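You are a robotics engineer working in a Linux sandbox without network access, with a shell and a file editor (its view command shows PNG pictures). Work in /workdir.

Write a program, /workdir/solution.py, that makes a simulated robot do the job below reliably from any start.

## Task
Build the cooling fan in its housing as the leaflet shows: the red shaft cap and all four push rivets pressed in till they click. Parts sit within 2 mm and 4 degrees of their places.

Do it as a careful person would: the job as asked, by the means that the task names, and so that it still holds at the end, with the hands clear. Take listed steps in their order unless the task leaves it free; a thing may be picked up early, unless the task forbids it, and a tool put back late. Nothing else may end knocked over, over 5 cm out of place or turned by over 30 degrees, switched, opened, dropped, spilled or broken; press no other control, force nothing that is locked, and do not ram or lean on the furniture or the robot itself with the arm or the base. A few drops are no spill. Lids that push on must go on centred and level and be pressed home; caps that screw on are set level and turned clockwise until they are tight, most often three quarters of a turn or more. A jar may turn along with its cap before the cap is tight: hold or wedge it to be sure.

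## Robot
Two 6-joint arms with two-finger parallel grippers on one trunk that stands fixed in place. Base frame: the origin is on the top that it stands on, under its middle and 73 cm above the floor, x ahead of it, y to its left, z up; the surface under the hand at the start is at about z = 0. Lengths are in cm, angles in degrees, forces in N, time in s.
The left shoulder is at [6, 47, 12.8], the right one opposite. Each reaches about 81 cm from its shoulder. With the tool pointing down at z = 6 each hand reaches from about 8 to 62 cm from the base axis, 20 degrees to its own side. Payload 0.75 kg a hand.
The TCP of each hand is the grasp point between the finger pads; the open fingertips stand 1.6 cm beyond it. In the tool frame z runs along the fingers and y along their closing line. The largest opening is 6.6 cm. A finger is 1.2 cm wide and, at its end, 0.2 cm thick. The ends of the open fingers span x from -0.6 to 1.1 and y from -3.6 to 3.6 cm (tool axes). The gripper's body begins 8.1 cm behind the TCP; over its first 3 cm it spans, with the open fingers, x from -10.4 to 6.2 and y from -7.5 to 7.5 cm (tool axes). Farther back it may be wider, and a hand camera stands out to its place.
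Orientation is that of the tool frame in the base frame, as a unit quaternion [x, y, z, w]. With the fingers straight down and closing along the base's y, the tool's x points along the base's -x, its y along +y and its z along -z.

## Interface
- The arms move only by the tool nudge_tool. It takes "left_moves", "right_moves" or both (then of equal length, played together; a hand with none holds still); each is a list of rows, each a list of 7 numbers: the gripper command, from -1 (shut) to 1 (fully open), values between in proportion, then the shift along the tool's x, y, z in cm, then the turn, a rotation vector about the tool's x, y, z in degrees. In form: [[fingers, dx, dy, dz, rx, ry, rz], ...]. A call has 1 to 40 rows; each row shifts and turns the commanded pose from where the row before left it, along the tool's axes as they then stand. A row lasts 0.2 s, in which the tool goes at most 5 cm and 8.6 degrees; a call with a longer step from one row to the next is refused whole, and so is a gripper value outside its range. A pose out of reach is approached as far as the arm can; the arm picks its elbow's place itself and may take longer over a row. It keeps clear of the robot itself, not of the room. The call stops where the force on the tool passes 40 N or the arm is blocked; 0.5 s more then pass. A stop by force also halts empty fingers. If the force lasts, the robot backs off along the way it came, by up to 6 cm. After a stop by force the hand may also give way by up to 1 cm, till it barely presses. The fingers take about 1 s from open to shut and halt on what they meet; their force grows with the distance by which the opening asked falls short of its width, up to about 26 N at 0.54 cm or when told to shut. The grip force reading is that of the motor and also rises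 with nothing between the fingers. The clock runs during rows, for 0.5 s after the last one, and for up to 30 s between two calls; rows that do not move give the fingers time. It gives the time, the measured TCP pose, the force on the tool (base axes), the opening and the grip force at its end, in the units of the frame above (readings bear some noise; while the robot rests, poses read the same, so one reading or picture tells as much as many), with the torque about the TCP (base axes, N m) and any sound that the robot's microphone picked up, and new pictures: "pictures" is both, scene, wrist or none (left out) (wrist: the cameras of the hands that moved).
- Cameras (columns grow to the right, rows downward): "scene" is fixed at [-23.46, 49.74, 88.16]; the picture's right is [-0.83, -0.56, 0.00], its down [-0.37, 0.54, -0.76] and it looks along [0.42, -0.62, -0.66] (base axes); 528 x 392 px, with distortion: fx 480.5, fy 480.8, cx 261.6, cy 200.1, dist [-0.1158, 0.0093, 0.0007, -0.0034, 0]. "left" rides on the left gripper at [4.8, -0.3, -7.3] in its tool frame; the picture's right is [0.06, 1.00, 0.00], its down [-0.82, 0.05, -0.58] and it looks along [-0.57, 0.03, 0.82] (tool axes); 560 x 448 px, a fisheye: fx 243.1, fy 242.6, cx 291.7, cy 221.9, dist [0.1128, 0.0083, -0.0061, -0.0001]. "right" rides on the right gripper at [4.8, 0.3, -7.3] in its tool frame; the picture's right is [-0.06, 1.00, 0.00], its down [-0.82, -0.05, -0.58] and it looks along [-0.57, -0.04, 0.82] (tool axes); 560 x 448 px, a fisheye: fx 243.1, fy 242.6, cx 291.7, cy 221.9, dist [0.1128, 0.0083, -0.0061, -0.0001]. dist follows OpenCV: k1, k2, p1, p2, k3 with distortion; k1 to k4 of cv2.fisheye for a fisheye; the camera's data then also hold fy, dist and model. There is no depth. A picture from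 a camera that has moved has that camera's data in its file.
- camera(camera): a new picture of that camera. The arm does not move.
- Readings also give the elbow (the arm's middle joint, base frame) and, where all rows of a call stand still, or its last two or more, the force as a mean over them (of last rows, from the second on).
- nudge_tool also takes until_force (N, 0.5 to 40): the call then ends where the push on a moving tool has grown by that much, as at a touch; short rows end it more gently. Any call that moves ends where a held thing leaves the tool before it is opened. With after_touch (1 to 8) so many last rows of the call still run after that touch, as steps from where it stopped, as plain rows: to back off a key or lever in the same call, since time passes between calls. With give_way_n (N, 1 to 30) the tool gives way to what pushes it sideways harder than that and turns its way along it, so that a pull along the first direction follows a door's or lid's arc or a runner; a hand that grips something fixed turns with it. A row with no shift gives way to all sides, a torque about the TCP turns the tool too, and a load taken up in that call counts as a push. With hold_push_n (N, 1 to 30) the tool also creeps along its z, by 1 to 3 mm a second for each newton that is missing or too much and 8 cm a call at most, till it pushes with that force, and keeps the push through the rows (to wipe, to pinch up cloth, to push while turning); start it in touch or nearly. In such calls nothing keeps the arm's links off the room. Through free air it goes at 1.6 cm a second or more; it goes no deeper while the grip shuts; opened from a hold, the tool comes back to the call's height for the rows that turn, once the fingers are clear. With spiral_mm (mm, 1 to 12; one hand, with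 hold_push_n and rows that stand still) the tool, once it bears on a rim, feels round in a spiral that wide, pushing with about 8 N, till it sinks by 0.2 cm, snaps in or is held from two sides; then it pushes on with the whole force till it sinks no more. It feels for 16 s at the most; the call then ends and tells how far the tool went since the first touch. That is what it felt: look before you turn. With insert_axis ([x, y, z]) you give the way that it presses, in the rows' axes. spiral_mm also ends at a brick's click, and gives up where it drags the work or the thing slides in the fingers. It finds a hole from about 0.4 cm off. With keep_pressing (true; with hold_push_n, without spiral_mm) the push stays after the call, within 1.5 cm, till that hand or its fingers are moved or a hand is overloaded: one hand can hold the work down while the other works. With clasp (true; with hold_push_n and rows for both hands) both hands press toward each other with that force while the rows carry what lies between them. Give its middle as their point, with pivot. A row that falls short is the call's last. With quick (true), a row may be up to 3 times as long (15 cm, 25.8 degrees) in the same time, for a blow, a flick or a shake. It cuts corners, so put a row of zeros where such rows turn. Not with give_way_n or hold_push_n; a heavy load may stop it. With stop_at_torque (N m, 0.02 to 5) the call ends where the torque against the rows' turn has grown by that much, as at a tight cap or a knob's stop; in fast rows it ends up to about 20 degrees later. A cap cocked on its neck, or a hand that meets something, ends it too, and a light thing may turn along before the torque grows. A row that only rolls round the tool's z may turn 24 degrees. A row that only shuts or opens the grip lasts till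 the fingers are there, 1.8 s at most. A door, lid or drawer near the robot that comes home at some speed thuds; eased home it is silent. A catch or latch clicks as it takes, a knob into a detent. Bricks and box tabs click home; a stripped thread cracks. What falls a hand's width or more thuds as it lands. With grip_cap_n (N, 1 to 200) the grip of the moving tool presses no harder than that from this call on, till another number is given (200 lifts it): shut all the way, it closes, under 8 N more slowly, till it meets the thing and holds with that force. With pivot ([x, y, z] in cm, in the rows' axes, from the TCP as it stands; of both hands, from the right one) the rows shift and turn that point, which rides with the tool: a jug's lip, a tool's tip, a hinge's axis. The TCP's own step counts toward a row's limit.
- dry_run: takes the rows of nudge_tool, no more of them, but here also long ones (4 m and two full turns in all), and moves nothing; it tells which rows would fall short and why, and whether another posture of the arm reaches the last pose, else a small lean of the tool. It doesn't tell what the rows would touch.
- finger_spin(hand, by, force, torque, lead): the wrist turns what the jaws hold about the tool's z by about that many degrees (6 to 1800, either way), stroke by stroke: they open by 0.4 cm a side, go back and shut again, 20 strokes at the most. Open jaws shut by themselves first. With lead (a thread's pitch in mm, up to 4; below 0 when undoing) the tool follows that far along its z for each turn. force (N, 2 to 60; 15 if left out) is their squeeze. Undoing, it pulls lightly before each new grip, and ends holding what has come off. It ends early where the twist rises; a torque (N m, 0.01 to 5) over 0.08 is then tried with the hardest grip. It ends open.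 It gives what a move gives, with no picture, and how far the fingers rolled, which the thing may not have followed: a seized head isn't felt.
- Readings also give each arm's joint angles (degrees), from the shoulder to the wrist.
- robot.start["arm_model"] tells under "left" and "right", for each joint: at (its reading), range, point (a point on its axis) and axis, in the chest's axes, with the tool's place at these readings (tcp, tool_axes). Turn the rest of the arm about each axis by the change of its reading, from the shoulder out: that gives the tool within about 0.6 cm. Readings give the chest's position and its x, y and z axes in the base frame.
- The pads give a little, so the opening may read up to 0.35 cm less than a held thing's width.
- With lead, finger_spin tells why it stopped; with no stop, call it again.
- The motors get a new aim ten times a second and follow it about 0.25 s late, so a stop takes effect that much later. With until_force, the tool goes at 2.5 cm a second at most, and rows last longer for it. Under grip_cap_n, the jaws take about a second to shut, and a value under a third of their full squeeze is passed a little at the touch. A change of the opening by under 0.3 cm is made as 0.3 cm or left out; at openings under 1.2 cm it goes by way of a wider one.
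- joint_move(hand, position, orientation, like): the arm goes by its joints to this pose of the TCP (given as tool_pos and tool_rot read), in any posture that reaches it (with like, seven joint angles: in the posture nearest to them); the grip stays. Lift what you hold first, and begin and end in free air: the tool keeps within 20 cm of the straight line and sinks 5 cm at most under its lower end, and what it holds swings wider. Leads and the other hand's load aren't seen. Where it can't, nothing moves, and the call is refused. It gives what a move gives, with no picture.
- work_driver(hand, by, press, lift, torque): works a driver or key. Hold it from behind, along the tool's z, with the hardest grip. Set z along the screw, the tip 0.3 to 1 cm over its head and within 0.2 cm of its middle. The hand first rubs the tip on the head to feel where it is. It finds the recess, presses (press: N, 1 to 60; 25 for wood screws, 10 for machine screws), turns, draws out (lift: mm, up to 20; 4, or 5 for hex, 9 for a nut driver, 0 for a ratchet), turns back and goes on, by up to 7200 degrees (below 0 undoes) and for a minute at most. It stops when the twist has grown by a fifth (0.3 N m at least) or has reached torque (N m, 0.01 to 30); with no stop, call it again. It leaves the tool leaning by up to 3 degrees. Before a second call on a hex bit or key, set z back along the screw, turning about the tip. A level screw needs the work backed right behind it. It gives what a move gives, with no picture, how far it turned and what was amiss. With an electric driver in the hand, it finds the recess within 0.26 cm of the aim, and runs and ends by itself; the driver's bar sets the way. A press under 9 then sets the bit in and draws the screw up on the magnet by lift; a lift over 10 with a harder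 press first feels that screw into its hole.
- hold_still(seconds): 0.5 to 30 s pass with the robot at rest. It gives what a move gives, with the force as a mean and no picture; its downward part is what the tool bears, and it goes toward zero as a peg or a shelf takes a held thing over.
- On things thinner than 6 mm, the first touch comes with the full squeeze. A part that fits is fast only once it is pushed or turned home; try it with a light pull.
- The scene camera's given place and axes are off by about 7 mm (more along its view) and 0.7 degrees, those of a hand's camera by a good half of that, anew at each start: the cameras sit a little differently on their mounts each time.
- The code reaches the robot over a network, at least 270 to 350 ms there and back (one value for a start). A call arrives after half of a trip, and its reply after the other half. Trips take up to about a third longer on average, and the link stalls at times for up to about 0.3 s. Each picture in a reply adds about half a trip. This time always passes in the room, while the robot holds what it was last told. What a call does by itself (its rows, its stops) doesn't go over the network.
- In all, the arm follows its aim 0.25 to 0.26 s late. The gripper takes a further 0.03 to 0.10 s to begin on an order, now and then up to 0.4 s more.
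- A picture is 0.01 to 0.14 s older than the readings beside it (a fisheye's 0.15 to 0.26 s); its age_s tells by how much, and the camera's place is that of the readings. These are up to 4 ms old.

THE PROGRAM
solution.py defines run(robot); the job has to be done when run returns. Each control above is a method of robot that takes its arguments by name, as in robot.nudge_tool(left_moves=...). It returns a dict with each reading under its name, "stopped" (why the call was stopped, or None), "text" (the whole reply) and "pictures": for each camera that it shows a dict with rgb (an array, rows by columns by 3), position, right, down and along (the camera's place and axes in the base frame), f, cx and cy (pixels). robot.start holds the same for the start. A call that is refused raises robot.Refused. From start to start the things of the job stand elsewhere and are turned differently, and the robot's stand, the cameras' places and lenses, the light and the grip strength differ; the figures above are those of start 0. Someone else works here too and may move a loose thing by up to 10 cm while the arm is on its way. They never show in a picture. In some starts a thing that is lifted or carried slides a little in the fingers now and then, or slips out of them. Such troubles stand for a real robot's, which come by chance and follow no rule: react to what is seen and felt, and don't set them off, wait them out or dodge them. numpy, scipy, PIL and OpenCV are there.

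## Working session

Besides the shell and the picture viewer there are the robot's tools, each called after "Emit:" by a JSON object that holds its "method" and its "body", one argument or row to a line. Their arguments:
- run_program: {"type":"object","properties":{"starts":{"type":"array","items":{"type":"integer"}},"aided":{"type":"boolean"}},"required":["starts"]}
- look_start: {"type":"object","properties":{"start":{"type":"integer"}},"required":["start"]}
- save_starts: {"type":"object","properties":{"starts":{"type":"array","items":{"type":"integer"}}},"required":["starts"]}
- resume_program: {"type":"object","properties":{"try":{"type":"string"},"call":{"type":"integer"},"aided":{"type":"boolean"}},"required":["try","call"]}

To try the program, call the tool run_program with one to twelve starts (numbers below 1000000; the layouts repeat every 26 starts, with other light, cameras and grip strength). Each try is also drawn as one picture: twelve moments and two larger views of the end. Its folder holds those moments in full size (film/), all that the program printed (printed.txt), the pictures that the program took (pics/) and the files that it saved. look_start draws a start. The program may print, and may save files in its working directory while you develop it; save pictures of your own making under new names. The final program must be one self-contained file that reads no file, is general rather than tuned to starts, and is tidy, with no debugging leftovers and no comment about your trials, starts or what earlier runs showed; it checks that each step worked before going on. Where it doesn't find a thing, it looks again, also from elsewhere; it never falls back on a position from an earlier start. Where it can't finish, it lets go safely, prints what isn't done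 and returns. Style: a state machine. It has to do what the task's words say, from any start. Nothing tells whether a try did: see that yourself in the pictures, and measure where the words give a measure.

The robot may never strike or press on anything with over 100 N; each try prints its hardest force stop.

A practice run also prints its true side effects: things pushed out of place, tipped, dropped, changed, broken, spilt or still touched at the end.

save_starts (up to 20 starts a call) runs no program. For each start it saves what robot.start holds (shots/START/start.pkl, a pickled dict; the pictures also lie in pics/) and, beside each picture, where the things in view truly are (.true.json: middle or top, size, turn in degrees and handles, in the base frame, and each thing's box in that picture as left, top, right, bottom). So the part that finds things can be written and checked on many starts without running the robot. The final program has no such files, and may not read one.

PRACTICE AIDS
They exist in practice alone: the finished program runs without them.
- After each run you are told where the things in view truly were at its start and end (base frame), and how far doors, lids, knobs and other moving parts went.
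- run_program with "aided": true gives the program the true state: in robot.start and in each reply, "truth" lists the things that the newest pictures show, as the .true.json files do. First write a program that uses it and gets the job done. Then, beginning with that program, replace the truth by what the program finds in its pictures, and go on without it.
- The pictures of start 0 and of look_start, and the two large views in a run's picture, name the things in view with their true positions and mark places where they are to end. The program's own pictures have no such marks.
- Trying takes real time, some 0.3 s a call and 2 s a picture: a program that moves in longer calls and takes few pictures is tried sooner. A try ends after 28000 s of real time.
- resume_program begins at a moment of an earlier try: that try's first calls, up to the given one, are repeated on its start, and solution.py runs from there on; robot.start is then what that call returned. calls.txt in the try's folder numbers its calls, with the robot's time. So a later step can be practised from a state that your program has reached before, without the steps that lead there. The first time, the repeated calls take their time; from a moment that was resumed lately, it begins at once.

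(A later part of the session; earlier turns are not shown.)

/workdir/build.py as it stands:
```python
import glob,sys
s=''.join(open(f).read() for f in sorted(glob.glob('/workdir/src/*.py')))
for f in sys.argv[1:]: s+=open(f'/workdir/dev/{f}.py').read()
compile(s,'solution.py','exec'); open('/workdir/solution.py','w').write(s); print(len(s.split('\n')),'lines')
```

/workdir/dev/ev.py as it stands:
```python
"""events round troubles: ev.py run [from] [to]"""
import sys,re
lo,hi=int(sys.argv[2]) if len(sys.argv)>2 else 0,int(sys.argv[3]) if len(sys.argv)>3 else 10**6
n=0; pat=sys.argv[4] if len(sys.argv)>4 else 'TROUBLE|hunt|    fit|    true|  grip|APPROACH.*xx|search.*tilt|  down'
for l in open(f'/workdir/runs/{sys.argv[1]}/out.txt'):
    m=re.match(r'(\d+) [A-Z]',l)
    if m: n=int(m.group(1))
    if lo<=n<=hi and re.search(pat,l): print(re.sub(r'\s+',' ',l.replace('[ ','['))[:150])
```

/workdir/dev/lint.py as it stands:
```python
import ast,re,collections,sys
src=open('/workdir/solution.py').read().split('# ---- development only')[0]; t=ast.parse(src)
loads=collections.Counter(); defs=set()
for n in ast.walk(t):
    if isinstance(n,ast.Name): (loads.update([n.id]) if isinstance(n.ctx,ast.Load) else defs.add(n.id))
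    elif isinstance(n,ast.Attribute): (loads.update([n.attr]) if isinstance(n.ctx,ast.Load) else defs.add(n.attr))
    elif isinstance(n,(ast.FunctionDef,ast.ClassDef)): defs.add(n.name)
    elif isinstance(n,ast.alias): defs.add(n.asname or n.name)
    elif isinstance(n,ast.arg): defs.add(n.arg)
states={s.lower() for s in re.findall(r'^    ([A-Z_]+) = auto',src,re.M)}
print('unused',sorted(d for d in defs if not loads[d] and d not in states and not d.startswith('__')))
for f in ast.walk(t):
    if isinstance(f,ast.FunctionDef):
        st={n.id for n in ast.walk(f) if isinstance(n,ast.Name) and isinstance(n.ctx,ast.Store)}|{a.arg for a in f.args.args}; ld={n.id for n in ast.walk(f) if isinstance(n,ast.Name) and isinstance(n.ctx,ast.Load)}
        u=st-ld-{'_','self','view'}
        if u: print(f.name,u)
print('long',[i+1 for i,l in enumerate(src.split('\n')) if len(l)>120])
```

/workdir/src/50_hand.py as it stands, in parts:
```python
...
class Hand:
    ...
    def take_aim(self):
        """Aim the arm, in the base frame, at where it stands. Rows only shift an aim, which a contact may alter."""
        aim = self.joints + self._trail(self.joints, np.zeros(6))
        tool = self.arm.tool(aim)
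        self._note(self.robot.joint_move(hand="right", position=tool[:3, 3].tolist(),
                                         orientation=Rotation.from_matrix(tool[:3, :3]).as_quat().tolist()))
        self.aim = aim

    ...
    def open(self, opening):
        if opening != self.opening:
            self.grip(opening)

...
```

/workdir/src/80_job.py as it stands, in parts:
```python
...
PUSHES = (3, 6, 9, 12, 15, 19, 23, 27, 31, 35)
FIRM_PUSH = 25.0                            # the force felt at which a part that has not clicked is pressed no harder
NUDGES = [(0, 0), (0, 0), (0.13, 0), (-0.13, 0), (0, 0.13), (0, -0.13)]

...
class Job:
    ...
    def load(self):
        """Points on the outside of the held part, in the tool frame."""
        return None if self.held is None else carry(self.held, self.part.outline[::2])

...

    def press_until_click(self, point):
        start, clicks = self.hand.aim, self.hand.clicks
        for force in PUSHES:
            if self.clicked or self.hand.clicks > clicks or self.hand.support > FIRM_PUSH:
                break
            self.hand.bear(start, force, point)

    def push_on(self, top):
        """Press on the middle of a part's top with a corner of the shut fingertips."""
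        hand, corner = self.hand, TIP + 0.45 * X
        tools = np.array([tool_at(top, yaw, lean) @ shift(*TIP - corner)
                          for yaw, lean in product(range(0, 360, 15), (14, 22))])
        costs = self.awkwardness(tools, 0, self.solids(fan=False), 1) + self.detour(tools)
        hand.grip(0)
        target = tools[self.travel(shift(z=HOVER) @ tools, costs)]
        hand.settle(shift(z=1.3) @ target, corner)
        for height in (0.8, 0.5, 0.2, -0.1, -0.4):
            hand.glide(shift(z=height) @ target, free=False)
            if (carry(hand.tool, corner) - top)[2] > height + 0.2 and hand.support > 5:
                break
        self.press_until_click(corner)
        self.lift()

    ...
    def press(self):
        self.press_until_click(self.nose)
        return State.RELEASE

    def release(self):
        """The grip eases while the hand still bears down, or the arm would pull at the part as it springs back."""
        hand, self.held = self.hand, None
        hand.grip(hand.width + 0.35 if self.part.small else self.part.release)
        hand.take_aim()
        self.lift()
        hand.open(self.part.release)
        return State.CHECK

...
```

```bash
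cd /workdir && python build.py recorder nopress trace && python dev/lint.py 2>&1 | tail -5
```

```text
2259 lines
unused ['_', 'redness']
finger_edges {'eye'}
hub_edges {'eye'}
long []
```

Emit:
{"method": "run_program", "body": {
  "starts": [15,9,12,17,18,20],
  "aided": true
}}

```text
start 15: the program ran to its end; ended at 1025 s after 584 calls; force stops 0; side effects: none; picture: runs/027_start15/film.png
truly, at the start (base frame, cm): fan housing middle [36.0, -4.4, 2.1], turned -51.0 degrees; fan rotor middle [35.6, -21.6, 1.2], turned -71.0 degrees; finger guard middle [30.0, -36.5, 1.4], turned -90.0 degrees; shaft cap middle [21.4, -45.4, 0.6], turned -65.0 degrees; push rivet middle [6.7, -28.9, 0.7], turned -152.0 degrees; push rivet middle [23.5, -21.5, 0.7], turned -24.0 degrees; push rivet middle [18.2, 5.5, 0.7], turned 136.0 degrees; push rivet middle [24.2, -5.7, 0.7], turned 79.0 degrees; pink parts pad middle [30.0, 55.5, 0.6], turned -90.0 degrees; power board leaflet middle [57.4, 35.0, 13.3], turned -90.0 degrees; control card middle [36.5, 17.9, 3.2], turned 180.0 degrees; cartridge fuse middle [28.5, 17.8, 1.7], turned -90.0 degrees; cartridge fuse middle [22.5, 17.8, 1.7], turned -90.0 degrees; grey parts pad middle [30.0, 14.5, 1.1], turned -90.0 degrees; finned rectifier middle [37.0, 11.3, 3.0], turned 0.0 degrees; cooling fan leaflet middle [57.1, -23.5, 13.3], turned -91.0 degrees
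truly, at the end (base frame, cm): fan housing middle [36.4, -4.2, 2.1], turned -51.0 degrees; fan rotor middle [36.4, -4.2, 2.2], turned -57.0 degrees; finger guard middle [36.4, -4.2, 4.9], turned -51.0 degrees; shaft cap middle [36.4, -4.2, 4.0], turned 66.0 degrees; push rivet middle [35.6, -11.6, 4.0], turned -178.0 degrees; push rivet middle [37.2, 3.2, 4.0], turned -83.0 degrees; push rivet middle [29.0, -3.4, 4.0], turned -160.0 degrees; push rivet middle [43.8, -4.9, 4.0], turned -148.0 degrees; pink parts pad middle [30.0, 55.5, 0.6], turned -90.0 degrees; power board leaflet middle [57.4, 35.0, 13.3], turned -90.0 degrees; cooling fan leaflet middle [57.1, -23.5, 13.3], turned -91.0 degrees; control card middle [36.5, 17.9, 3.2], turned 180.0 degrees; cartridge fuse middle [28.5, 17.8, 1.7], turned -90.0 degrees; cartridge fuse middle [22.5, 17.8, 1.7], turned -90.0 degrees; grey parts pad middle [30.0, 14.5, 1.1], turned -90.0 degrees; finned rectifier middle [37.0, 11.3, 3.0], turned 0.0 degrees
CHECK: the shaft cap is not home
CHECK: the push rivet is not home
CHECK: the push rivet is not home
CHECK: the push rivet is not home
CHECK: the push rivet is not home
The fan is built.

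start 9: the program ran to its end; ended at 839 s after 494 calls; force stops 0; side effects: none; picture: runs/027_start9/film.png
truly, at the start (base frame, cm): fan housing middle [39.5, -0.3, 2.1], turned 177.0 degrees; fan rotor middle [41.0, -23.1, 1.2], turned -95.0 degrees; finger guard middle [25.6, -32.4, 1.4], turned -176.0 degrees; shaft cap middle [15.4, -9.4, 0.6], turned 129.0 degrees; push rivet middle [37.4, -14.1, 0.7], turned 125.0 degrees; push rivet middle [17.7, -19.9, 0.7], turned 21.0 degrees; push rivet middle [42.6, -12.0, 0.7], turned -81.0 degrees; push rivet middle [31.9, -21.5, 0.7], turned -123.0 degrees; board transformer middle [34.0, 11.2, 2.9], turned 0.0 degrees; terminal block middle [27.0, 11.2, 2.0], turned -90.0 degrees; rivet rack middle [24.0, -9.0, 0.8], turned -90.0 degrees; finned rectifier middle [42.0, 11.3, 3.0], turned 0.0 degrees; grey parts pad middle [35.0, 14.5, 1.1], turned -90.0 degrees; cartridge fuse middle [27.5, 17.8, 1.7], turned -90.0 degrees; cartridge fuse middle [33.5, 17.8, 1.7], turned -90.0 degrees; control card middle [41.5, 17.9, 3.2], turned 180.0 degrees
truly, at the end (base frame, cm): fan housing middle [39.4, -0.5, 2.1], turned 178.0 degrees; fan rotor middle [39.4, -0.6, 2.2], turned -30.0 degrees; finger guard middle [39.4, -0.6, 4.9], turned 88.0 degrees; shaft cap middle [39.4, -0.5, 4.0], turned 50.0 degrees; push rivet middle [44.8, 4.5, 4.0], turned -143.0 degrees; push rivet middle [44.4, -6.0, 4.0], turned -86.0 degrees; push rivet middle [34.3, 4.9, 4.0], turned -38.0 degrees; push rivet middle [33.9, -5.6, 4.0], turned -33.0 degrees; cooling fan leaflet middle [61.2, -26.8, 13.3], turned -86.0 degrees; pink parts pad middle [35.0, 55.5, 0.6], turned -90.0 degrees; control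 card middle [41.5, 17.9, 3.2], turned 180.0 degrees; power board leaflet middle [62.4, 35.0, 13.3], turned -90.0 degrees; cartridge fuse middle [33.5, 17.8, 1.7], turned -90.0 degrees; cartridge fuse middle [27.5, 17.8, 1.7], turned -90.0 degrees; grey parts pad middle [35.0, 14.5, 1.1], turned -90.0 degrees; board transformer middle [34.0, 11.2, 2.9], turned 0.0 degrees
CHECK: the shaft cap is not home
CHECK: the push rivet is not home
CHECK: the push rivet is not home
CHECK: the push rivet is not home
CHECK: the push rivet is not home
The fan is built.

start 12: the program ran to its end; ended at 1035 s after 599 calls; force stops 0; side effects: none; picture: runs/027_start12/film.png
truly, at the start (base frame, cm): fan housing middle [36.8, -3.4, 2.1], turned -161.0 degrees; fan rotor middle [31.3, -18.4, 1.2], turned -89.0 degrees; finger guard middle [37.8, -40.6, 1.4], turned -145.0 degrees; shaft cap middle [6.9, -23.5, 0.6], turned 83.0 degrees; push rivet middle [9.8, -11.6, 0.7], turned -39.0 degrees; push rivet middle [35.5, -26.6, 0.7], turned -13.0 degrees; push rivet middle [13.3, -26.3, 0.7], turned 172.0 degrees; push rivet middle [26.3, 1.7, 0.7], turned 104.0 degrees; power board leaflet middle [57.4, 35.0, 13.3], turned -90.0 degrees; pink parts pad middle [30.0, 55.5, 0.6], turned -90.0 degrees; cooling fan leaflet middle [57.4, -22.0, 13.3], turned -90.0 degrees; control card middle [36.5, 17.9, 3.2], turned 180.0 degrees; cartridge fuse middle [28.5, 17.8, 1.7], turned -90.0 degrees; rivet rack middle [19.0, -9.0, 0.8], turned -90.0 degrees; cartridge fuse middle [22.5, 17.8, 1.7], turned -90.0 degrees; finned rectifier middle [37.0, 11.3, 3.0], turned 0.0 degrees
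truly, at the end (base frame, cm): fan housing middle [36.7, -3.5, 2.1], turned -161.0 degrees; fan rotor middle [36.7, -3.4, 2.2], turned -68.0 degrees; finger guard middle [36.7, -3.5, 4.9], turned -161.0 degrees; shaft cap middle [36.7, -3.5, 4.0], turned 38.0 degrees; push rivet middle [30.0, -0.3, 4.0], turned -19.0 degrees; push rivet middle [40.0, 3.2, 4.0], turned 38.0 degrees; push rivet middle [43.4, -6.7, 4.0], turned 156.0 degrees; push rivet middle [33.5, -10.2, 4.0], turned 33.0 degrees; cooling fan leaflet middle [57.4, -22.0, 13.3], turned -90.0 degrees; power board leaflet middle [57.4, 35.0, 13.3], turned -90.0 degrees; pink parts pad middle [30.0, 55.5, 0.6], turned -90.0 degrees; control card middle [36.5, 17.9, 3.2], turned 180.0 degrees; cartridge fuse middle [28.5, 17.8, 1.7], turned -90.0 degrees; cartridge fuse middle [22.5, 17.8, 1.7], turned -90.0 degrees; finned rectifier middle [37.0, 11.3, 3.0], turned 0.0 degrees; grey parts pad middle [30.0, 14.5, 1.1], turned -90.0 degrees
CHECK: the shaft cap is not home
GRASP: the fingers have missed their hold
CHECK: the push rivet is not home
CHECK: the push rivet is not home
CHECK: the push rivet is not home
CARRY: stopped in row 13 (right hand): the held thing left the tool; the commanded pose is now the measured one
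CHECK: the push rivet is not home
The fan is built.

start 17: the program ran to its end; ended at 983 s after 533 calls; force stops 0; side effects: none; picture: runs/027_start17/film.png
truly, at the start (base frame, cm): fan housing middle [41.3, -3.5, 2.1], turned -23.0 degrees; fan rotor middle [41.9, -22.0, 1.2], turned -95.0 degrees; finger guard middle [27.6, -42.7, 1.4], turned -134.0 degrees; shaft cap middle [42.1, -34.2, 0.6], turned -63.0 degrees; push rivet middle [17.5, -2.3, 0.7], turned -126.0 degrees; push rivet middle [31.1, -27.1, 0.7], turned 102.0 degrees; push rivet middle [29.0, 4.6, 0.7], turned 36.0 degrees; push rivet middle [12.3, 1.5, 0.7], turned 4.0 degrees; board transformer middle [34.0, 11.2, 2.9], turned 0.0 degrees; finned rectifier middle [42.0, 11.3, 3.0], turned 0.0 degrees; terminal block middle [27.0, 11.2, 2.0], turned -90.0 degrees; control card middle [41.5, 17.9, 3.2], turned 180.0 degrees; grey parts pad middle [35.0, 14.5, 1.1], turned -90.0 degrees; cartridge fuse middle [33.5, 17.8, 1.7], turned -90.0 degrees; cartridge fuse middle [27.5, 17.8, 1.7], turned -90.0 degrees; cooling fan leaflet middle [61.8, -25.0, 13.3], turned -92.0 degrees
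truly, at the end (base frame, cm): fan housing middle [41.4, -3.5, 2.1], turned -23.0 degrees; fan rotor middle [41.4, -3.5, 2.2], turned -50.0 degrees; finger guard middle [41.4, -3.5, 4.9], turned -23.0 degrees; shaft cap middle [41.4, -3.5, 4.0], turned -63.0 degrees; push rivet middle [38.7, 3.4, 4.0], turned 178.0 degrees; push rivet middle [48.3, -0.7, 4.0], turned -171.0 degrees; push rivet middle [34.5, -6.2, 4.0], turned -78.0 degrees; push rivet middle [44.2, -10.4, 4.0], turned -8.0 degrees; cooling fan leaflet middle [61.8, -25.0, 13.3], turned -92.0 degrees; pink parts pad middle [35.0, 55.5, 0.6], turned -90.0 degrees; control card middle [41.5, 17.9, 3.2], turned 180.0 degrees; power board leaflet middle [62.4, 35.0, 13.3], turned -90.0 degrees; cartridge fuse middle [33.5, 17.8, 1.7], turned -90.0 degrees; cartridge fuse middle [27.5, 17.8, 1.7], turned -90.0 degrees; grey parts pad middle [35.0, 14.5, 1.1], turned -90.0 degrees; board transformer middle [34.0, 11.2, 2.9], turned 0.0 degrees
CHECK: the shaft cap is not home
GRASP: stopped in row 4 (right hand): the held thing left the tool; the commanded pose is now the measured one
CHECK: the push rivet is not home
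CHECK: the push rivet is not home
CHECK: the push rivet is not home
CHECK: the push rivet is not home
The fan is built.

start 18: the program ran to its end; ended at 890 s after 510 calls; force stops 0; side effects: none; picture: runs/027_start18/film.png
truly, at the start (base frame, cm): fan housing middle [30.8, -4.7, 2.1], turned -87.0 degrees; fan rotor middle [34.3, -23.9, 1.2], turned -96.0 degrees; finger guard middle [12.2, -28.9, 1.4], turned 2.0 degrees; shaft cap middle [26.2, -14.7, 0.6], turned 11.0 degrees; push rivet middle [13.4, -6.6, 0.7], turned -93.0 degrees; push rivet middle [12.6, 0.2, 0.7], turned 136.0 degrees; push rivet middle [17.6, 4.7, 0.7], turned 119.0 degrees; push rivet middle [31.9, -35.6, 0.7], turned 178.0 degrees; finned rectifier middle [37.0, 11.3, 3.0], turned 0.0 degrees; board transformer middle [29.0, 11.2, 2.9], turned 0.0 degrees; control card middle [36.5, 17.9, 3.2], turned 180.0 degrees; grey parts pad middle [30.0, 14.5, 1.1], turned -90.0 degrees; terminal block middle [22.0, 11.2, 2.0], turned -90.0 degrees; cartridge fuse middle [28.5, 17.8, 1.7], turned -90.0 degrees; cartridge fuse middle [22.5, 17.8, 1.7], turned -90.0 degrees; rivet rack middle [19.0, -9.0, 0.8], turned -90.0 degrees
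truly, at the end (base frame, cm): fan housing middle [30.7, -4.7, 2.1], turned -87.0 degrees; fan rotor middle [30.7, -4.7, 2.2], turned -100.0 degrees; finger guard middle [30.7, -4.6, 4.9], turned 3.0 degrees; shaft cap middle [30.7, -4.7, 4.0], turned -8.0 degrees; push rivet middle [25.3, 0.4, 4.0], turned -48.0 degrees; push rivet middle [25.7, -10.1, 4.0], turned -33.0 degrees; push rivet middle [36.2, -9.7, 4.0], turned 126.0 degrees; push rivet middle [35.8, 0.8, 4.0], turned -146.0 degrees; cooling fan leaflet middle [53.0, -32.5, 13.3], turned -93.0 degrees; power board leaflet middle [57.4, 35.0, 13.3], turned -90.0 degrees; pink parts pad middle [30.0, 55.5, 0.6], turned -90.0 degrees; control card middle [36.5, 17.9, 3.2], turned 180.0 degrees; cartridge fuse middle [28.5, 17.8, 1.7], turned -90.0 degrees; cartridge fuse middle [22.5, 17.8, 1.7], turned -90.0 degrees; grey parts pad middle [30.0, 14.5, 1.1], turned -90.0 degrees; finned rectifier middle [37.0, 11.3, 3.0], turned 0.0 degrees
CHECK: the shaft cap is not home
CHECK: the push rivet is not home
CHECK: the push rivet is not home
CHECK: the push rivet is not home
CHECK: the push rivet is not home
The fan is built.

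start 20: the program ran to its end; ended at 767 s after 467 calls; force stops 0; side effects: none; picture: runs/027_start20/film.png
truly, at the start (base frame, cm): fan housing middle [30.2, -0.8, 2.1], turned -92.0 degrees; fan rotor middle [37.4, -22.4, 1.2], turned -107.0 degrees; finger guard middle [29.7, -43.4, 1.4], turned -113.0 degrees; shaft cap middle [28.0, -17.9, 0.6], turned -150.0 degrees; push rivet middle [25.1, -27.6, 0.7], turned -153.0 degrees; push rivet middle [19.2, -24.0, 0.7], turned 34.0 degrees; push rivet middle [25.0, -31.4, 0.7], turned 4.0 degrees; push rivet middle [12.1, -17.2, 0.7], turned -164.0 degrees; power board leaflet middle [57.4, 35.0, 13.3], turned -90.0 degrees; pink parts pad middle [30.0, 55.5, 0.6], turned -90.0 degrees; cooling fan leaflet middle [57.4, -22.0, 13.3], turned -90.0 degrees; control card middle [36.5, 17.9, 3.2], turned 180.0 degrees; cartridge fuse middle [28.5, 17.8, 1.7], turned -90.0 degrees; cartridge fuse middle [22.5, 17.8, 1.7], turned -90.0 degrees; finned rectifier middle [37.0, 11.3, 3.0], turned 0.0 degrees; grey parts pad middle [30.0, 14.5, 1.1], turned -90.0 degrees
truly, at the end (base frame, cm): fan housing middle [30.4, -0.7, 2.1], turned -91.0 degrees; fan rotor middle [30.4, -0.7, 2.2], turned -73.0 degrees; finger guard middle [30.4, -0.8, 4.9], turned 179.0 degrees; shaft cap middle [30.4, -0.7, 4.0], turned -135.0 degrees; push rivet middle [25.0, -5.9, 4.0], turned -34.0 degrees; push rivet middle [35.5, -6.1, 4.0], turned -69.0 degrees; push rivet middle [35.7, 4.4, 4.0], turned -61.0 degrees; push rivet middle [25.2, 4.6, 4.0], turned -48.0 degrees; cooling fan leaflet middle [57.4, -22.0, 13.3], turned -90.0 degrees; power board leaflet middle [57.4, 35.0, 13.3], turned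 -90.0 degrees; pink parts pad middle [30.0, 55.5, 0.6], turned -90.0 degrees; control card middle [36.5, 17.9, 3.2], turned 180.0 degrees; cartridge fuse middle [28.5, 17.8, 1.7], turned -90.0 degrees; cartridge fuse middle [22.5, 17.8, 1.7], turned -90.0 degrees; finned rectifier middle [37.0, 11.3, 3.0], turned 0.0 degrees; grey parts pad middle [30.0, 14.5, 1.1], turned -90.0 degrees
CHECK: the shaft cap is not home
CHECK: the push rivet is not home
CHECK: the push rivet is not home
CHECK: the push rivet is not home
CHECK: the push rivet is not home
The fan is built.
```

```bash
cd /workdir && python /tmp/presses.py | grep "027_" | awk '{print $5,$6,$7,$11,$12,$13,$14}' | tr '\n' ';' | cut -c1-1100; echo; python dev/summ.py 027 | grep -v "dry_run\|heard " | cut -c1-250; grep -h "settled" runs/02[57]_*/out.txt | python -c "
import sys,re,numpy as np
A=np.array([[float(x) for x in re.findall(r'-?\d+\.?\d*',l)] for l in sys.stdin]); d=np.hypot(A[:,1],A[:,2]); print(len(A),np.percentile(d,[50,90,97,99,100]), np.sort(d)[-8:].round(2))"; grep -h "  aimed\|  opened" runs/025_*/out.txt | python -c "
import sys,re,numpy as np
L=list(sys.stdin)
for k in ('aimed','opened'):
  A=np.array([[float(x) for x in re.findall(r'-?\d+\.?\d*',l)][:10] for l in L if k in l]); d=np.hypot(A[:,1],A[:,2]); print(k,len(A),np.percentile(d,[50,90,97,100]).round(2),np.percentile(A[:,3],[0,3,50,97,100]).round(2))"
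```

```text
cap OK elb Fz [6.4 6.4] Fxy;OK elb 56 [11.7 15.6] Fxy [-0.;OK elb 61 [12.8 17.8] Fxy [0.;OK elb 73 [ 9.6 14.3] Fxy;OK elb 94 [ 9.5 14.1] Fxy;cap OK elb Fz [ 8.1 15.2];OK elb 61 [11.8 15.7] Fxy [3.;OK elb 57 [ 8.4 13.7] Fxy;OK elb 80 [12.7 14.2] Fxy [-0.;OK elb 92 [10.3 12.8] Fxy [0.;cap OK elb Fz [9.3 9.3] Fxy;OK elb 44 [ 9.3 15.5] Fxy;OK elb 57 [ 9.2 13.1] Fxy;OK elb 66 [ 9.1 14.8] Fxy;OK elb 78 [ 8.6 13.9] Fxy;cap OK elb Fz [8.4 8.4] Fxy;OK elb 65 [12. 13.7] Fxy [1.;OK elb 75 [11.2 10.3] Fxy [0.;OK elb 88 [10.7 14.6] Fxy [1.;OK elb 105 [15.1 15.1] Fxy [-2.;cap OK elb Fz [7.9 7.9] Fxy;OK elb 60 [11.1 12.8] Fxy [;OK elb 67 [ 9.7 13.3] Fxy;OK elb 81 [12.4 12.7] Fxy [1.;OK elb 96 [ 9.7 15.4] Fxy;cap OK elb Fz [ 8.1 10.8];OK elb 37 [ 6.1 12.6] Fxy;OK elb 60 [ 4.8 15.2] Fxy;OK elb 59 [11.3 15.2] Fxy [;OK elb 82 [11.9 14.6] Fxy [-1.;

027_start9 END 494 cpu 22 The fan is built. {'PUSH_HOME': 5} snap 6,9,12,12,6 a_cap 0.98 a_gua 0.93 a_riv 0.80 a_rot 0.89 c_cap 0.98 c_gua 0.91 c_hea 0.71 c_hub 0.97 fan 0.72 fanN 13.00 held 0.62
027_start12 END 599 cpu 56 The fan is built. {'SURVEY': 2, 'SEEK': 2, 'PUSH_HOME': 5, 'RECOVER': 2} snap 3,9,9,9,9 a_cap 1.00 a_gua 0.86 a_riv 0.51 a_rot 0.83 c_cap 1.00 c_gua 0.81 c_hea 0.74 c_hub 0.85 fan 0.65 fanN 16.00 held 0.58
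       !! TROUBLE 198 the fingers have missed their hold | width 2.18 | []
       !! TROUBLE 454 stopped in row 13 (right hand): the held thing left the tool; the comm | width 0.0 | ['heard: thud', 'stopped in row 13 (right hand): the held']
027_start15 END 584 cpu 54 The fan is built. {'SEEK': 1, 'ALIGN': 8, 'PUSH_HOME': 5} snap 9,9,9,6,9 a_cap 0.82 a_gua 0.94 a_riv 0.73 a_rot 0.15 c_cap 1.00 c_gua 0.88 c_hea 0.67 c_hub 0.95 fan 0.71 fanN 18.00 held 0.56
027_start17 END 533 cpu 122 The fan is built. {'SEEK': 2, 'PUSH_HOME': 5, 'RECOVER': 1} snap 3,12,9,9,12 a_cap 0.84 a_gua 0.85 a_riv 0.24 a_rot 0.91 c_cap 1.00 c_gua 0.89 c_hea 0.79 c_hub 0.90 fan 0.72 fanN 18.00 held 0.56
       !! TROUBLE 168 stopped in row 4 (right hand): the held thing left the tool; the comma | width 0.0 | ['stopped in row 4 (right hand): the held ']
027_start18 END 510 cpu 110 The fan is built. {'SEEK': 1, 'PUSH_HOME': 5} snap 3,6,6,9,3 a_cap 0.96 a_gua 0.11 a_riv 0.69 a_rot 0.85 c_cap 0.96 c_gua 0.83 c_hea 0.71 c_hub 0.88 fan 0.64 fanN 16.00 held 0.64
027_start20 END 467 cpu 22 The fan is built. {'PUSH_HOME': 5} snap 3,9,9,9,9 a_cap 0.96 a_gua 0.88 a_riv 0.80 a_rot 0.84 c_cap 1.00 c_gua 0.86 c_hea 0.71 c_hub 0.90 fan 0.74 fanN 13.00 held 0.68
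542 [0.04472136 0.08485281 0.12331882 0.15917869 0.22203603] [0.16 0.16 0.16 0.18 0.18 0.19 0.21 0.22]
aimed 139 [0.04 0.14 0.18 0.23] [-0.24 -0.21  0.02  0.12  0.26]
opened 95 [0.1  0.23 0.41 3.47] [-4.1  -0.41 -0.03  0.03  0.1 ]
```

```bash
cd /workdir && for r in 027_start12 027_start17; do n=$(grep -n "TROUBLE" runs/$r/out.txt | head -1 | cut -d: -f1); sed -n "$((n-12)),$((n+22))p" runs/$r/out.txt | sed 's/  */ /g; s/\[ /[/g' | grep -v "dry_run\|CHOOSE" | cut -c1-130; echo; done
```

```text
 search 183 guard_edges 195 0.81 at [37.39 -3.98 3.4 ] d [0.04 -0.02 -0.08 0.19 -0.37 -0.02]
183 APPROACH push rivet t=300
 go 186 [34. 10. 114. 2. 57. 52.] cost 0.26/0.26 miss [0.32 0.29 0.01]
 search 187 rivet_edges 54 0.93 at [35.65 -27.04 0.77] tilt 90 d [-0.02 0.02 0.12] flat
187 APPROACH push rivet t=306
 go 189 [62. 10. 138. -78. 53. 144.] cost 0.00/0.00 miss [0.22 -0.01 0.14]
 T push rivet 32.6 -20.3 0.7 103.0 90 [-0.3, 1.6]
189 GRASP push rivet t=311
 settled 3 [0.01 -0.03 -0.14] [0.13 -0.49 -0.05]
 settled 2 [0.05 -0.04 0.04] [0.17 0.09 -0.42]
 grip 197 0.0 23.0
 !! TROUBLE 198 the fingers have missed their hold | width 2.18 | []
198 RECOVER push rivet t=323
201 SEEK push rivet t=329
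 hunt 224 lead [-2.13 -22.98] cpu 12
 fit 273 0.72 [-4.92 -17.01 0.73] tilt 90 
 true [-4.24 -16.89 0.7 ] 90
224 APPROACH push rivet t=394
 go 227 [44. 11. 111. 2. 57. 49.] cost 0.10/0.10 miss [-0.12 -0.19 0.07]
 search 228 rivet_edges 53 0.90 at [32.84 -20.82 0.78] tilt 90 d [-0.02 0.04 0.04] flat
228 APPROACH push rivet t=411
 go 230 [66. 6. 144. -100. 41. 147.] cost 0.00/0.00 miss [-0.05 -0. -0.01]
230 GRASP push rivet t=417
 settled 1 [-0.09 0.02 -0.02] [-0.32 0.29 0.32]
 settled 1 [-0.01 0.02 -0.02] [-0.14 -0.04 0.14]
 grip 235 1.18 33.1
 T push rivet 32.8 -20.3 3.7 103.0 90 [2.8, 4.6]
237 CARRY push rivet t=426
 go 239 [51. 30. 81. 22. 37. 151.] cost 1.06/1.06 miss [-0.1 0.11 0.24]
 T push rivet 39.9 3.4 7.6 38.0 1 [6.5, 8.6]
239 ALIGN push rivet t=435
 held 240 ['40 0.83'] [0.12 -0.01 0.09 0. -0. 0. ] w 1.18
 fit_fan 240 73 0.83 [-0. -0.05 -0.05 -0.06 0.07 0.02]

 fit_fan 154 114 0.96 [-0.01 -0.01 0. 0.01 0.07 0.1 ]
 search 154 cap_edges 44 1.00 at [41.88 -3.22 3.43] d [-0. 0. -0.12 0.05 -0.53 -0. ]
154 APPROACH finger guard t=304
 go 157 [9. -20. 143. 3. 51. -24.] cost 0.59/0.59 miss [0.37 0.19 0.37]
 search 158 guard_edges 215 0.93 at [28.31 -42.43 -0.09] tilt 0 d [-0.06 -0.05 -0.15] flat
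158 APPROACH finger guard t=312
 go 160 [9. -20. 144. 3. 51. -24.] cost 0.33/0.33 miss [0.16 0.09 0.09]
160 GRASP finger guard t=314
 settled 1 [0.01 -0.03 -0.11] [-0.09 -0.04 -0.07]
 settled 3 [-0.12 -0.06 -0.03] [0.14 -0.11 0.62]
 grip 167 3.18 30.2
 !! TROUBLE 168 stopped in row 4 (right hand): the held thing left the tool; the comma | width 0.0 | ['stopped in row 4 (right han
 T finger guard 27.8 -43.1 1.4 -136.0 0 [0.0, 2.7]
168 RECOVER finger guard t=326
 grip 169 0.0 21.9
171 SEEK finger guard t=331
 hunt 193 lead [-13.56 -39.24] cpu 85
 fit 1538 0.94 [-13.32 -39.57 2.63] tilt 0 
 true [-13.01 -39.76 1.4 ] 0
193 APPROACH finger guard t=386
 go 196 [17. -16. 140. -11. 56. 84.] cost 0.38/0.38 miss [0.27 0.08 0.08]
 search 197 guard_edges 195 0.85 at [28.54 -42.82 -0.08] tilt 0 d [-0.02 -0.03 -0.01] flat
197 APPROACH finger guard t=422
 go 199 [17. -16. 140. -11. 56. 84.] cost 0.32/0.32 miss [0.14 0.04 -0.02]
199 GRASP finger guard t=424
 settled 1 [0.04 0.08 0.01] [0.15 -0.13 0.53]
 settled 1 [0.05 0.03 0.06] [-0. 0.21 -0.21]
 grip 204 3.17 30.0
 held 207 ['118 0.68'] [0.01 0.01 -0.03 0.5 0.25 -0.33] w 3.17
 T finger guard 27.8 -43.1 4.3 -136.0 0 [2.9, 5.6]
207 CARRY finger guard t=435
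 go 209 [51. 39. 54. -1. 80. -1.] cost 0.47/0.47 miss [-0.22 -0.11 0.36]
 T finger guard 41.1 -3.7 8.5 -26.0 1 [7.1, 10.0]
```

```bash
cd /workdir && grep "  opened" runs/025_*/out.txt | awk '{ if ($0 ~ /-4\.1|3\.[0-9][0-9]/) print }' | grep -E "\[ *-?[0-9]\.[0-9]+ +-?[0-9]\.[0-9]+ +-[1-9]" | cut -c1-200; python dev/ev.py 027_start17 200 540 'TROUBLE|hunt|    fit|    true|search.*tilt|^   T push' | head -24
```

```text
runs/025_start10/out.txt:  opened 367 [ 0.28 -3.46 -4.1 ] [-6.    1.79  0.06] [1.9, 2.5, 3.8]
 search 231 rivet_edges 49 0.84 at [31.81 -27.02 0.76] tilt 90 d [0.03 -0.06 0.11] flat 
 T push rivet 31.3 -27.1 3.6 5.0 90 [2.9, 4.3] 
 T push rivet 48.4 -0.8 7.7 -173.0 5 [6.6, 8.8] 
 T push rivet 48.3 -0.8 5.2 -174.0 5 [4.1, 6.3] 
 T push rivet 48.3 -0.7 4.1 -174.0 4 [3.0, 5.2] 
 T push rivet 48.3 -0.7 4.1 -170.0 0 [3.0, 5.1] 
 search 285 rivet_edges 52 0.74 at [18.23 -1.93 0.71] tilt 90 d [0.04 -0.06 0.07] flat 
 T push rivet 17.6 -2.2 3.9 161.0 90 [3.2, 4.6] 
 T push rivet 31.0 -14.8 0.7 49.0 90 [-0.1, 1.4] 
 search 306 rivet_edges 62 0.91 at [31.73 -14.61 0.6 ] tilt 90 d [0.08 0.16 0.02] flat 
 T push rivet 31.2 -14.7 3.8 50.0 90 [3.0, 4.6] 
 T push rivet 38.6 3.2 7.3 173.0 0 [6.3, 8.4] 
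 T push rivet 38.8 3.3 5.2 173.0 1 [4.1, 6.3] 
 T push rivet 38.7 3.4 4.1 173.0 0 [3.0, 5.1] 
 T push rivet 38.7 3.4 4.1 179.0 0 [3.0, 5.1] 
 search 361 rivet_edges 16 0.24 at [11.77 1.91 0.9 ] tilt 180 d [-0.89 0.17 0.24] flat 
 T push rivet 6.7 -6.1 0.7 39.0 90 [-0.3, 1.6] 
 hunt 383 lead [-29.85 4.88] cpu 11 
 fit 320 0.81 [-35.11 -2.22 0.74] tilt 90 
 true [-34.68 -2.85 0.7 ] 90 
 search 387 rivet_edges 72 0.97 at [7.2 -5.72 0.86] tilt 90 d [-0.04 0.04 0.12] flat 
 T push rivet 7.2 -6.0 3.8 54.0 88 [2.9, 4.8] 
 T push rivet 37.8 -28.1 0.7 25.0 90 [-0.3, 1.6] 
 search 410 rivet_edges 56 0.97 at [38.39 -27.63 0.71] tilt 90 d [0.24 -0.17 0.04] flat 
```

```bash
cd /workdir && python dev/ev.py 025_start10 345 385 '.' | grep -v "settled\|dry_run" | cut -c1-140 | head -60; python - <<'E'
import pickle
L=pickle.load(open('/workdir/runs/025_start10/log.pkl','rb'))
for n in range(365,371):
    a,k,o=L[n]; print(n,a,o['right_tool_pos'],o['right_grip_width'],o['right_ft_force'],o['right_joint angles'],[l for l in o['text'].split('\n') if not l.startswith(('left','right','chest','t:'))])
E
```

```text
346 ALIGN push rivet t=596 
 held 347 ['40 0.83'] [0.16 -0.06 0.11 -0. -0. -0. ] w 1.19 
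 fit_fan 347 166 0.78 [-0.02 0.05 -0.09 -0.07 0.11 0.04] 
 held 354 ['42 0.88'] [0.01 -0. 0. -0. -0. -0. ] w 1.19 
 fit_fan 354 131 0.74 [0.01 -0.01 -0.1 -0.02 0.09 0.01] 
 T push rivet 40.7 -11.3 5.6 -51.0 1 [4.5, 6.6] 
355 INSERT push rivet t=608 
 lower 356 1.10 [0.11 -0.03 1.19] [1.0, 1.4, 2.2] 
 lower 357 0.80 [0.02 0.04 0.9 ] [1.1, 0.3, 2.5] 
 lower 358 0.50 [-0.11 0.02 0.56] [-1.2, -0.5, 2.2] 
 lower 359 0.20 [-0.11 0.04 0.48] [0.0, -0.1, 3.7] 
 lower 360 -0.10 [-0.11 0.11 0.08] [1.0, -0.3, 3.8] 
 T push rivet 40.6 -11.2 4.1 -50.0 1 [3.0, 5.1] 
360 PRESS push rivet t=614 
 bear 3 [-0.1 0.11 0.06] [-0.1, 1.2, 10.3] 
 bear 6 [-0.08 0.07 0.04] [-1.2, 3.0, 15.2] 
 bear 9 [-0.07 0.01 0.03] [-0.2, 5.0, 18.7] 
 bear 12 [-0.05 -0.02 0.02] [-0.6, 6.9, 22.9] 
 bear 15 [-0.03 -0.05 0.02] [-2.9, 7.3, 25.0] 
 HEARD 366 PRESS snap 
 bear 19 [0. -0.34 -0.03] [-0.4, 7.9, 33.1] heard: snap 
 T fan housing 35.6 -5.9 2.5 87.0 3 [0.0, 4.9] 
 T fan rotor 35.6 -5.9 2.6 -60.0 3 [1.0, 4.2] 
 T finger guard 35.6 -6.1 5.2 -3.0 3 [3.5, 6.9] 
 T shaft cap 35.6 -6.0 4.4 -156.0 3 [3.8, 5.0] 
 T push rivet 30.6 -0.5 4.6 -156.0 3 [3.5, 5.8] 
 T push rivet 40.6 -11.5 4.0 -47.0 4 [2.9, 5.1] 
 T push rivet 41.1 -1.0 4.6 -85.0 3 [3.6, 5.7] 
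366 RELEASE push rivet t=626 
 opened 367 [0.28 -3.46 -4.1 ] [-6. 1.79 0.06] [1.9, 2.5, 3.8] 
 aimed 368 [-0.08 -0.03 0.03] [0.03 0.24 0.14] [-3.3, -1.0, -0.9] 
 aimed 370 [0.04 0.05 0.04] [0.17 -0.09 -0.15] [-2.1, -0.9, -1.4] 
 opened 371 [-0.07 -0.03 -0. ] [-0.03 0.14 0.13] [-2.5, -1.6, -1.4] 
 T fan rotor 35.6 -5.9 2.2 -61.0 0 [1.0, 3.4] 
 T push rivet 41.2 -0.9 4.0 -86.0 0 [2.9, 5.0] 
371 CHECK push rivet t=633 
 fit_fan 372 17 0.47 [0.06 -0.12 -0.04 0.03 0.05 -0.7 ] 
 search 372 head_edges 46 0.96 at [41.3 -11.91 4.48] d [0.04 -0.42 0.43 0.44 0.22 0. ] 
372 CHOOSE push rivet t=634 
372 APPROACH push rivet t=634 
 go 375 [50. -9. 138. 1. 53. 75.] cost 0.27/0.27 miss [0.03 0.06 -0.09] 
 search 376 rivet_edges 64 0.91 at [21.22 -27.64 0.86] tilt 90 d [-0.02 0.09 0.21] flat 
376 APPROACH push rivet t=641 
 go 379 [ 14. 13. 134. 46. 76. -154.] cost 0.00/0.00 miss [-0.04 -0. -0.11] 
379 GRASP push rivet t=652 
 grip 384 1.16 25.8 
 T push rivet 20.8 -27.2 3.8 48.0 90 [3.1, 4.5] 
365 nudge_tool [41.25, -12.49, 5.89] 1.19 [-2.9, 7.3, 25.0] [31.7, 30.8, 0.0, 84.5, 36.1, 67.4, 72.0] []
366 nudge_tool [41.25, -12.72, 5.86] 1.19 [-0.4, 7.9, 33.1] [31.9, 30.6, 0.0, 84.5, 34.6, 67.5, 72.0] ['heard: snap']
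367 nudge_tool [41.58, -16.02, 1.84] 1.54 [1.9, 2.5, 3.8] [29.8, 33.6, 0.0, 86.3, 29.8, 67.3, 71.9] []
368 joint_move [41.51, -16.05, 1.87] 1.48 [-3.3, -1.0, -0.9] [29.8, 33.6, 0.0, 86.2, 29.8, 67.6, 71.9] []
369 nudge_tool [41.66, -16.03, 5.09] 1.48 [-0.7, -0.6, -3.0] [29.8, 31.0, 0.0, 84.0, 28.8, 71.9, 74.4] []
370 joint_move [41.7, -15.99, 5.13] 1.48 [-2.1, -0.9, -1.4] [29.8, 31.0, 0.0, 84.0, 28.8, 71.8, 74.4] []
```

```bash
cd /workdir && cat >> /tmp/presses.py <<'E'
R=[r for r in rows if r['st']=='PRESS' and r['part']=='push rivet' and r['snap']]
print('PRE',np.percentile([max([0]+[b[6] for b in r['b'][:-1]]) for r in R],[50,75,90,95,98,100]))
E
python /tmp/presses.py | grep "^PRE "; python - <<'E'
def sub(fn,a,b):
    s=open(fn).read(); assert s.count(a)==1,(fn,a,s.count(a)); open(fn,'w').write(s.replace(a,b))
j='/workdir/src/80_job.py'
sub(j,'''FIRM_PUSH = 25.0                            # the force felt at which a part that has not clicked is pressed no harder
''','''HELD_PUSH, FIRM_PUSH = 17.0, 25.0           # the force felt at which a part, held or free, is pressed no harder
''')
sub(j,'''    def press_until_click(self, point):''','''    def press_until_click(self, point, limit):''')
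sub(j,'''self.hand.support > FIRM_PUSH:''','''self.hand.support > limit:''')
sub(j,'''        self.press_until_click(corner)''','''        self.press_until_click(corner, FIRM_PUSH)''')
sub(j,'''        self.press_until_click(self.nose)
''','''        self.press_until_click(self.nose, HELD_PUSH)
        if not self.clicked:
            self.hand.take_aim()
''')
sub(j,'''        """The grip eases while the hand still bears down, or the arm would pull at the part as it springs back."""''',
'''        """After a click the grip eases while the hand still bears down, or it would pull as the arm springs back."""''')
E
sed -i 's/^FAULT_SEED, N_DROPS, WEIGHTS, STATE_P, JUMP_P = .*/FAULT_SEED, N_DROPS, WEIGHTS, STATE_P, JUMP_P = 7, 2, (0.3, 1.2, 0.4, 1.5, 1, 1, 1), (.6, .25, .15), 0.3/; /^PATIENCE = 50/d' dev/faults.py; python build.py recorder faults trace
```

```text
PRE [12.1  13.3  14.47 15.29 16.45 25.  ]
2287 lines
```

```bash
cd /workdir && ls && ls runs | tail -8 && wc -l src/*.py && cat build.py
```

```text
build.py
builds
dev
pics
runs
shots
solution.py
src
start0
survey.py
025_start94
026_start0
027_start12
027_start15
027_start17
027_start18
027_start20
027_start9
   160 src/10_geometry.py
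   218 src/20_picture.py
   217 src/30_models.py
    86 src/40_calibration.py
   153 src/50_hand.py
   129 src/60_room.py
   194 src/70_plan.py
   245 src/75_parts.py
   733 src/80_job.py
  2135 total
import glob,sys
s=''.join(open(f).read() for f in sorted(glob.glob('/workdir/src/*.py')))
for f in sys.argv[1:]: s+=open(f'/workdir/dev/{f}.py').read()
compile(s,'solution.py','exec'); open('/workdir/solution.py','w').write(s); print(len(s.split('\n')),'lines')
```

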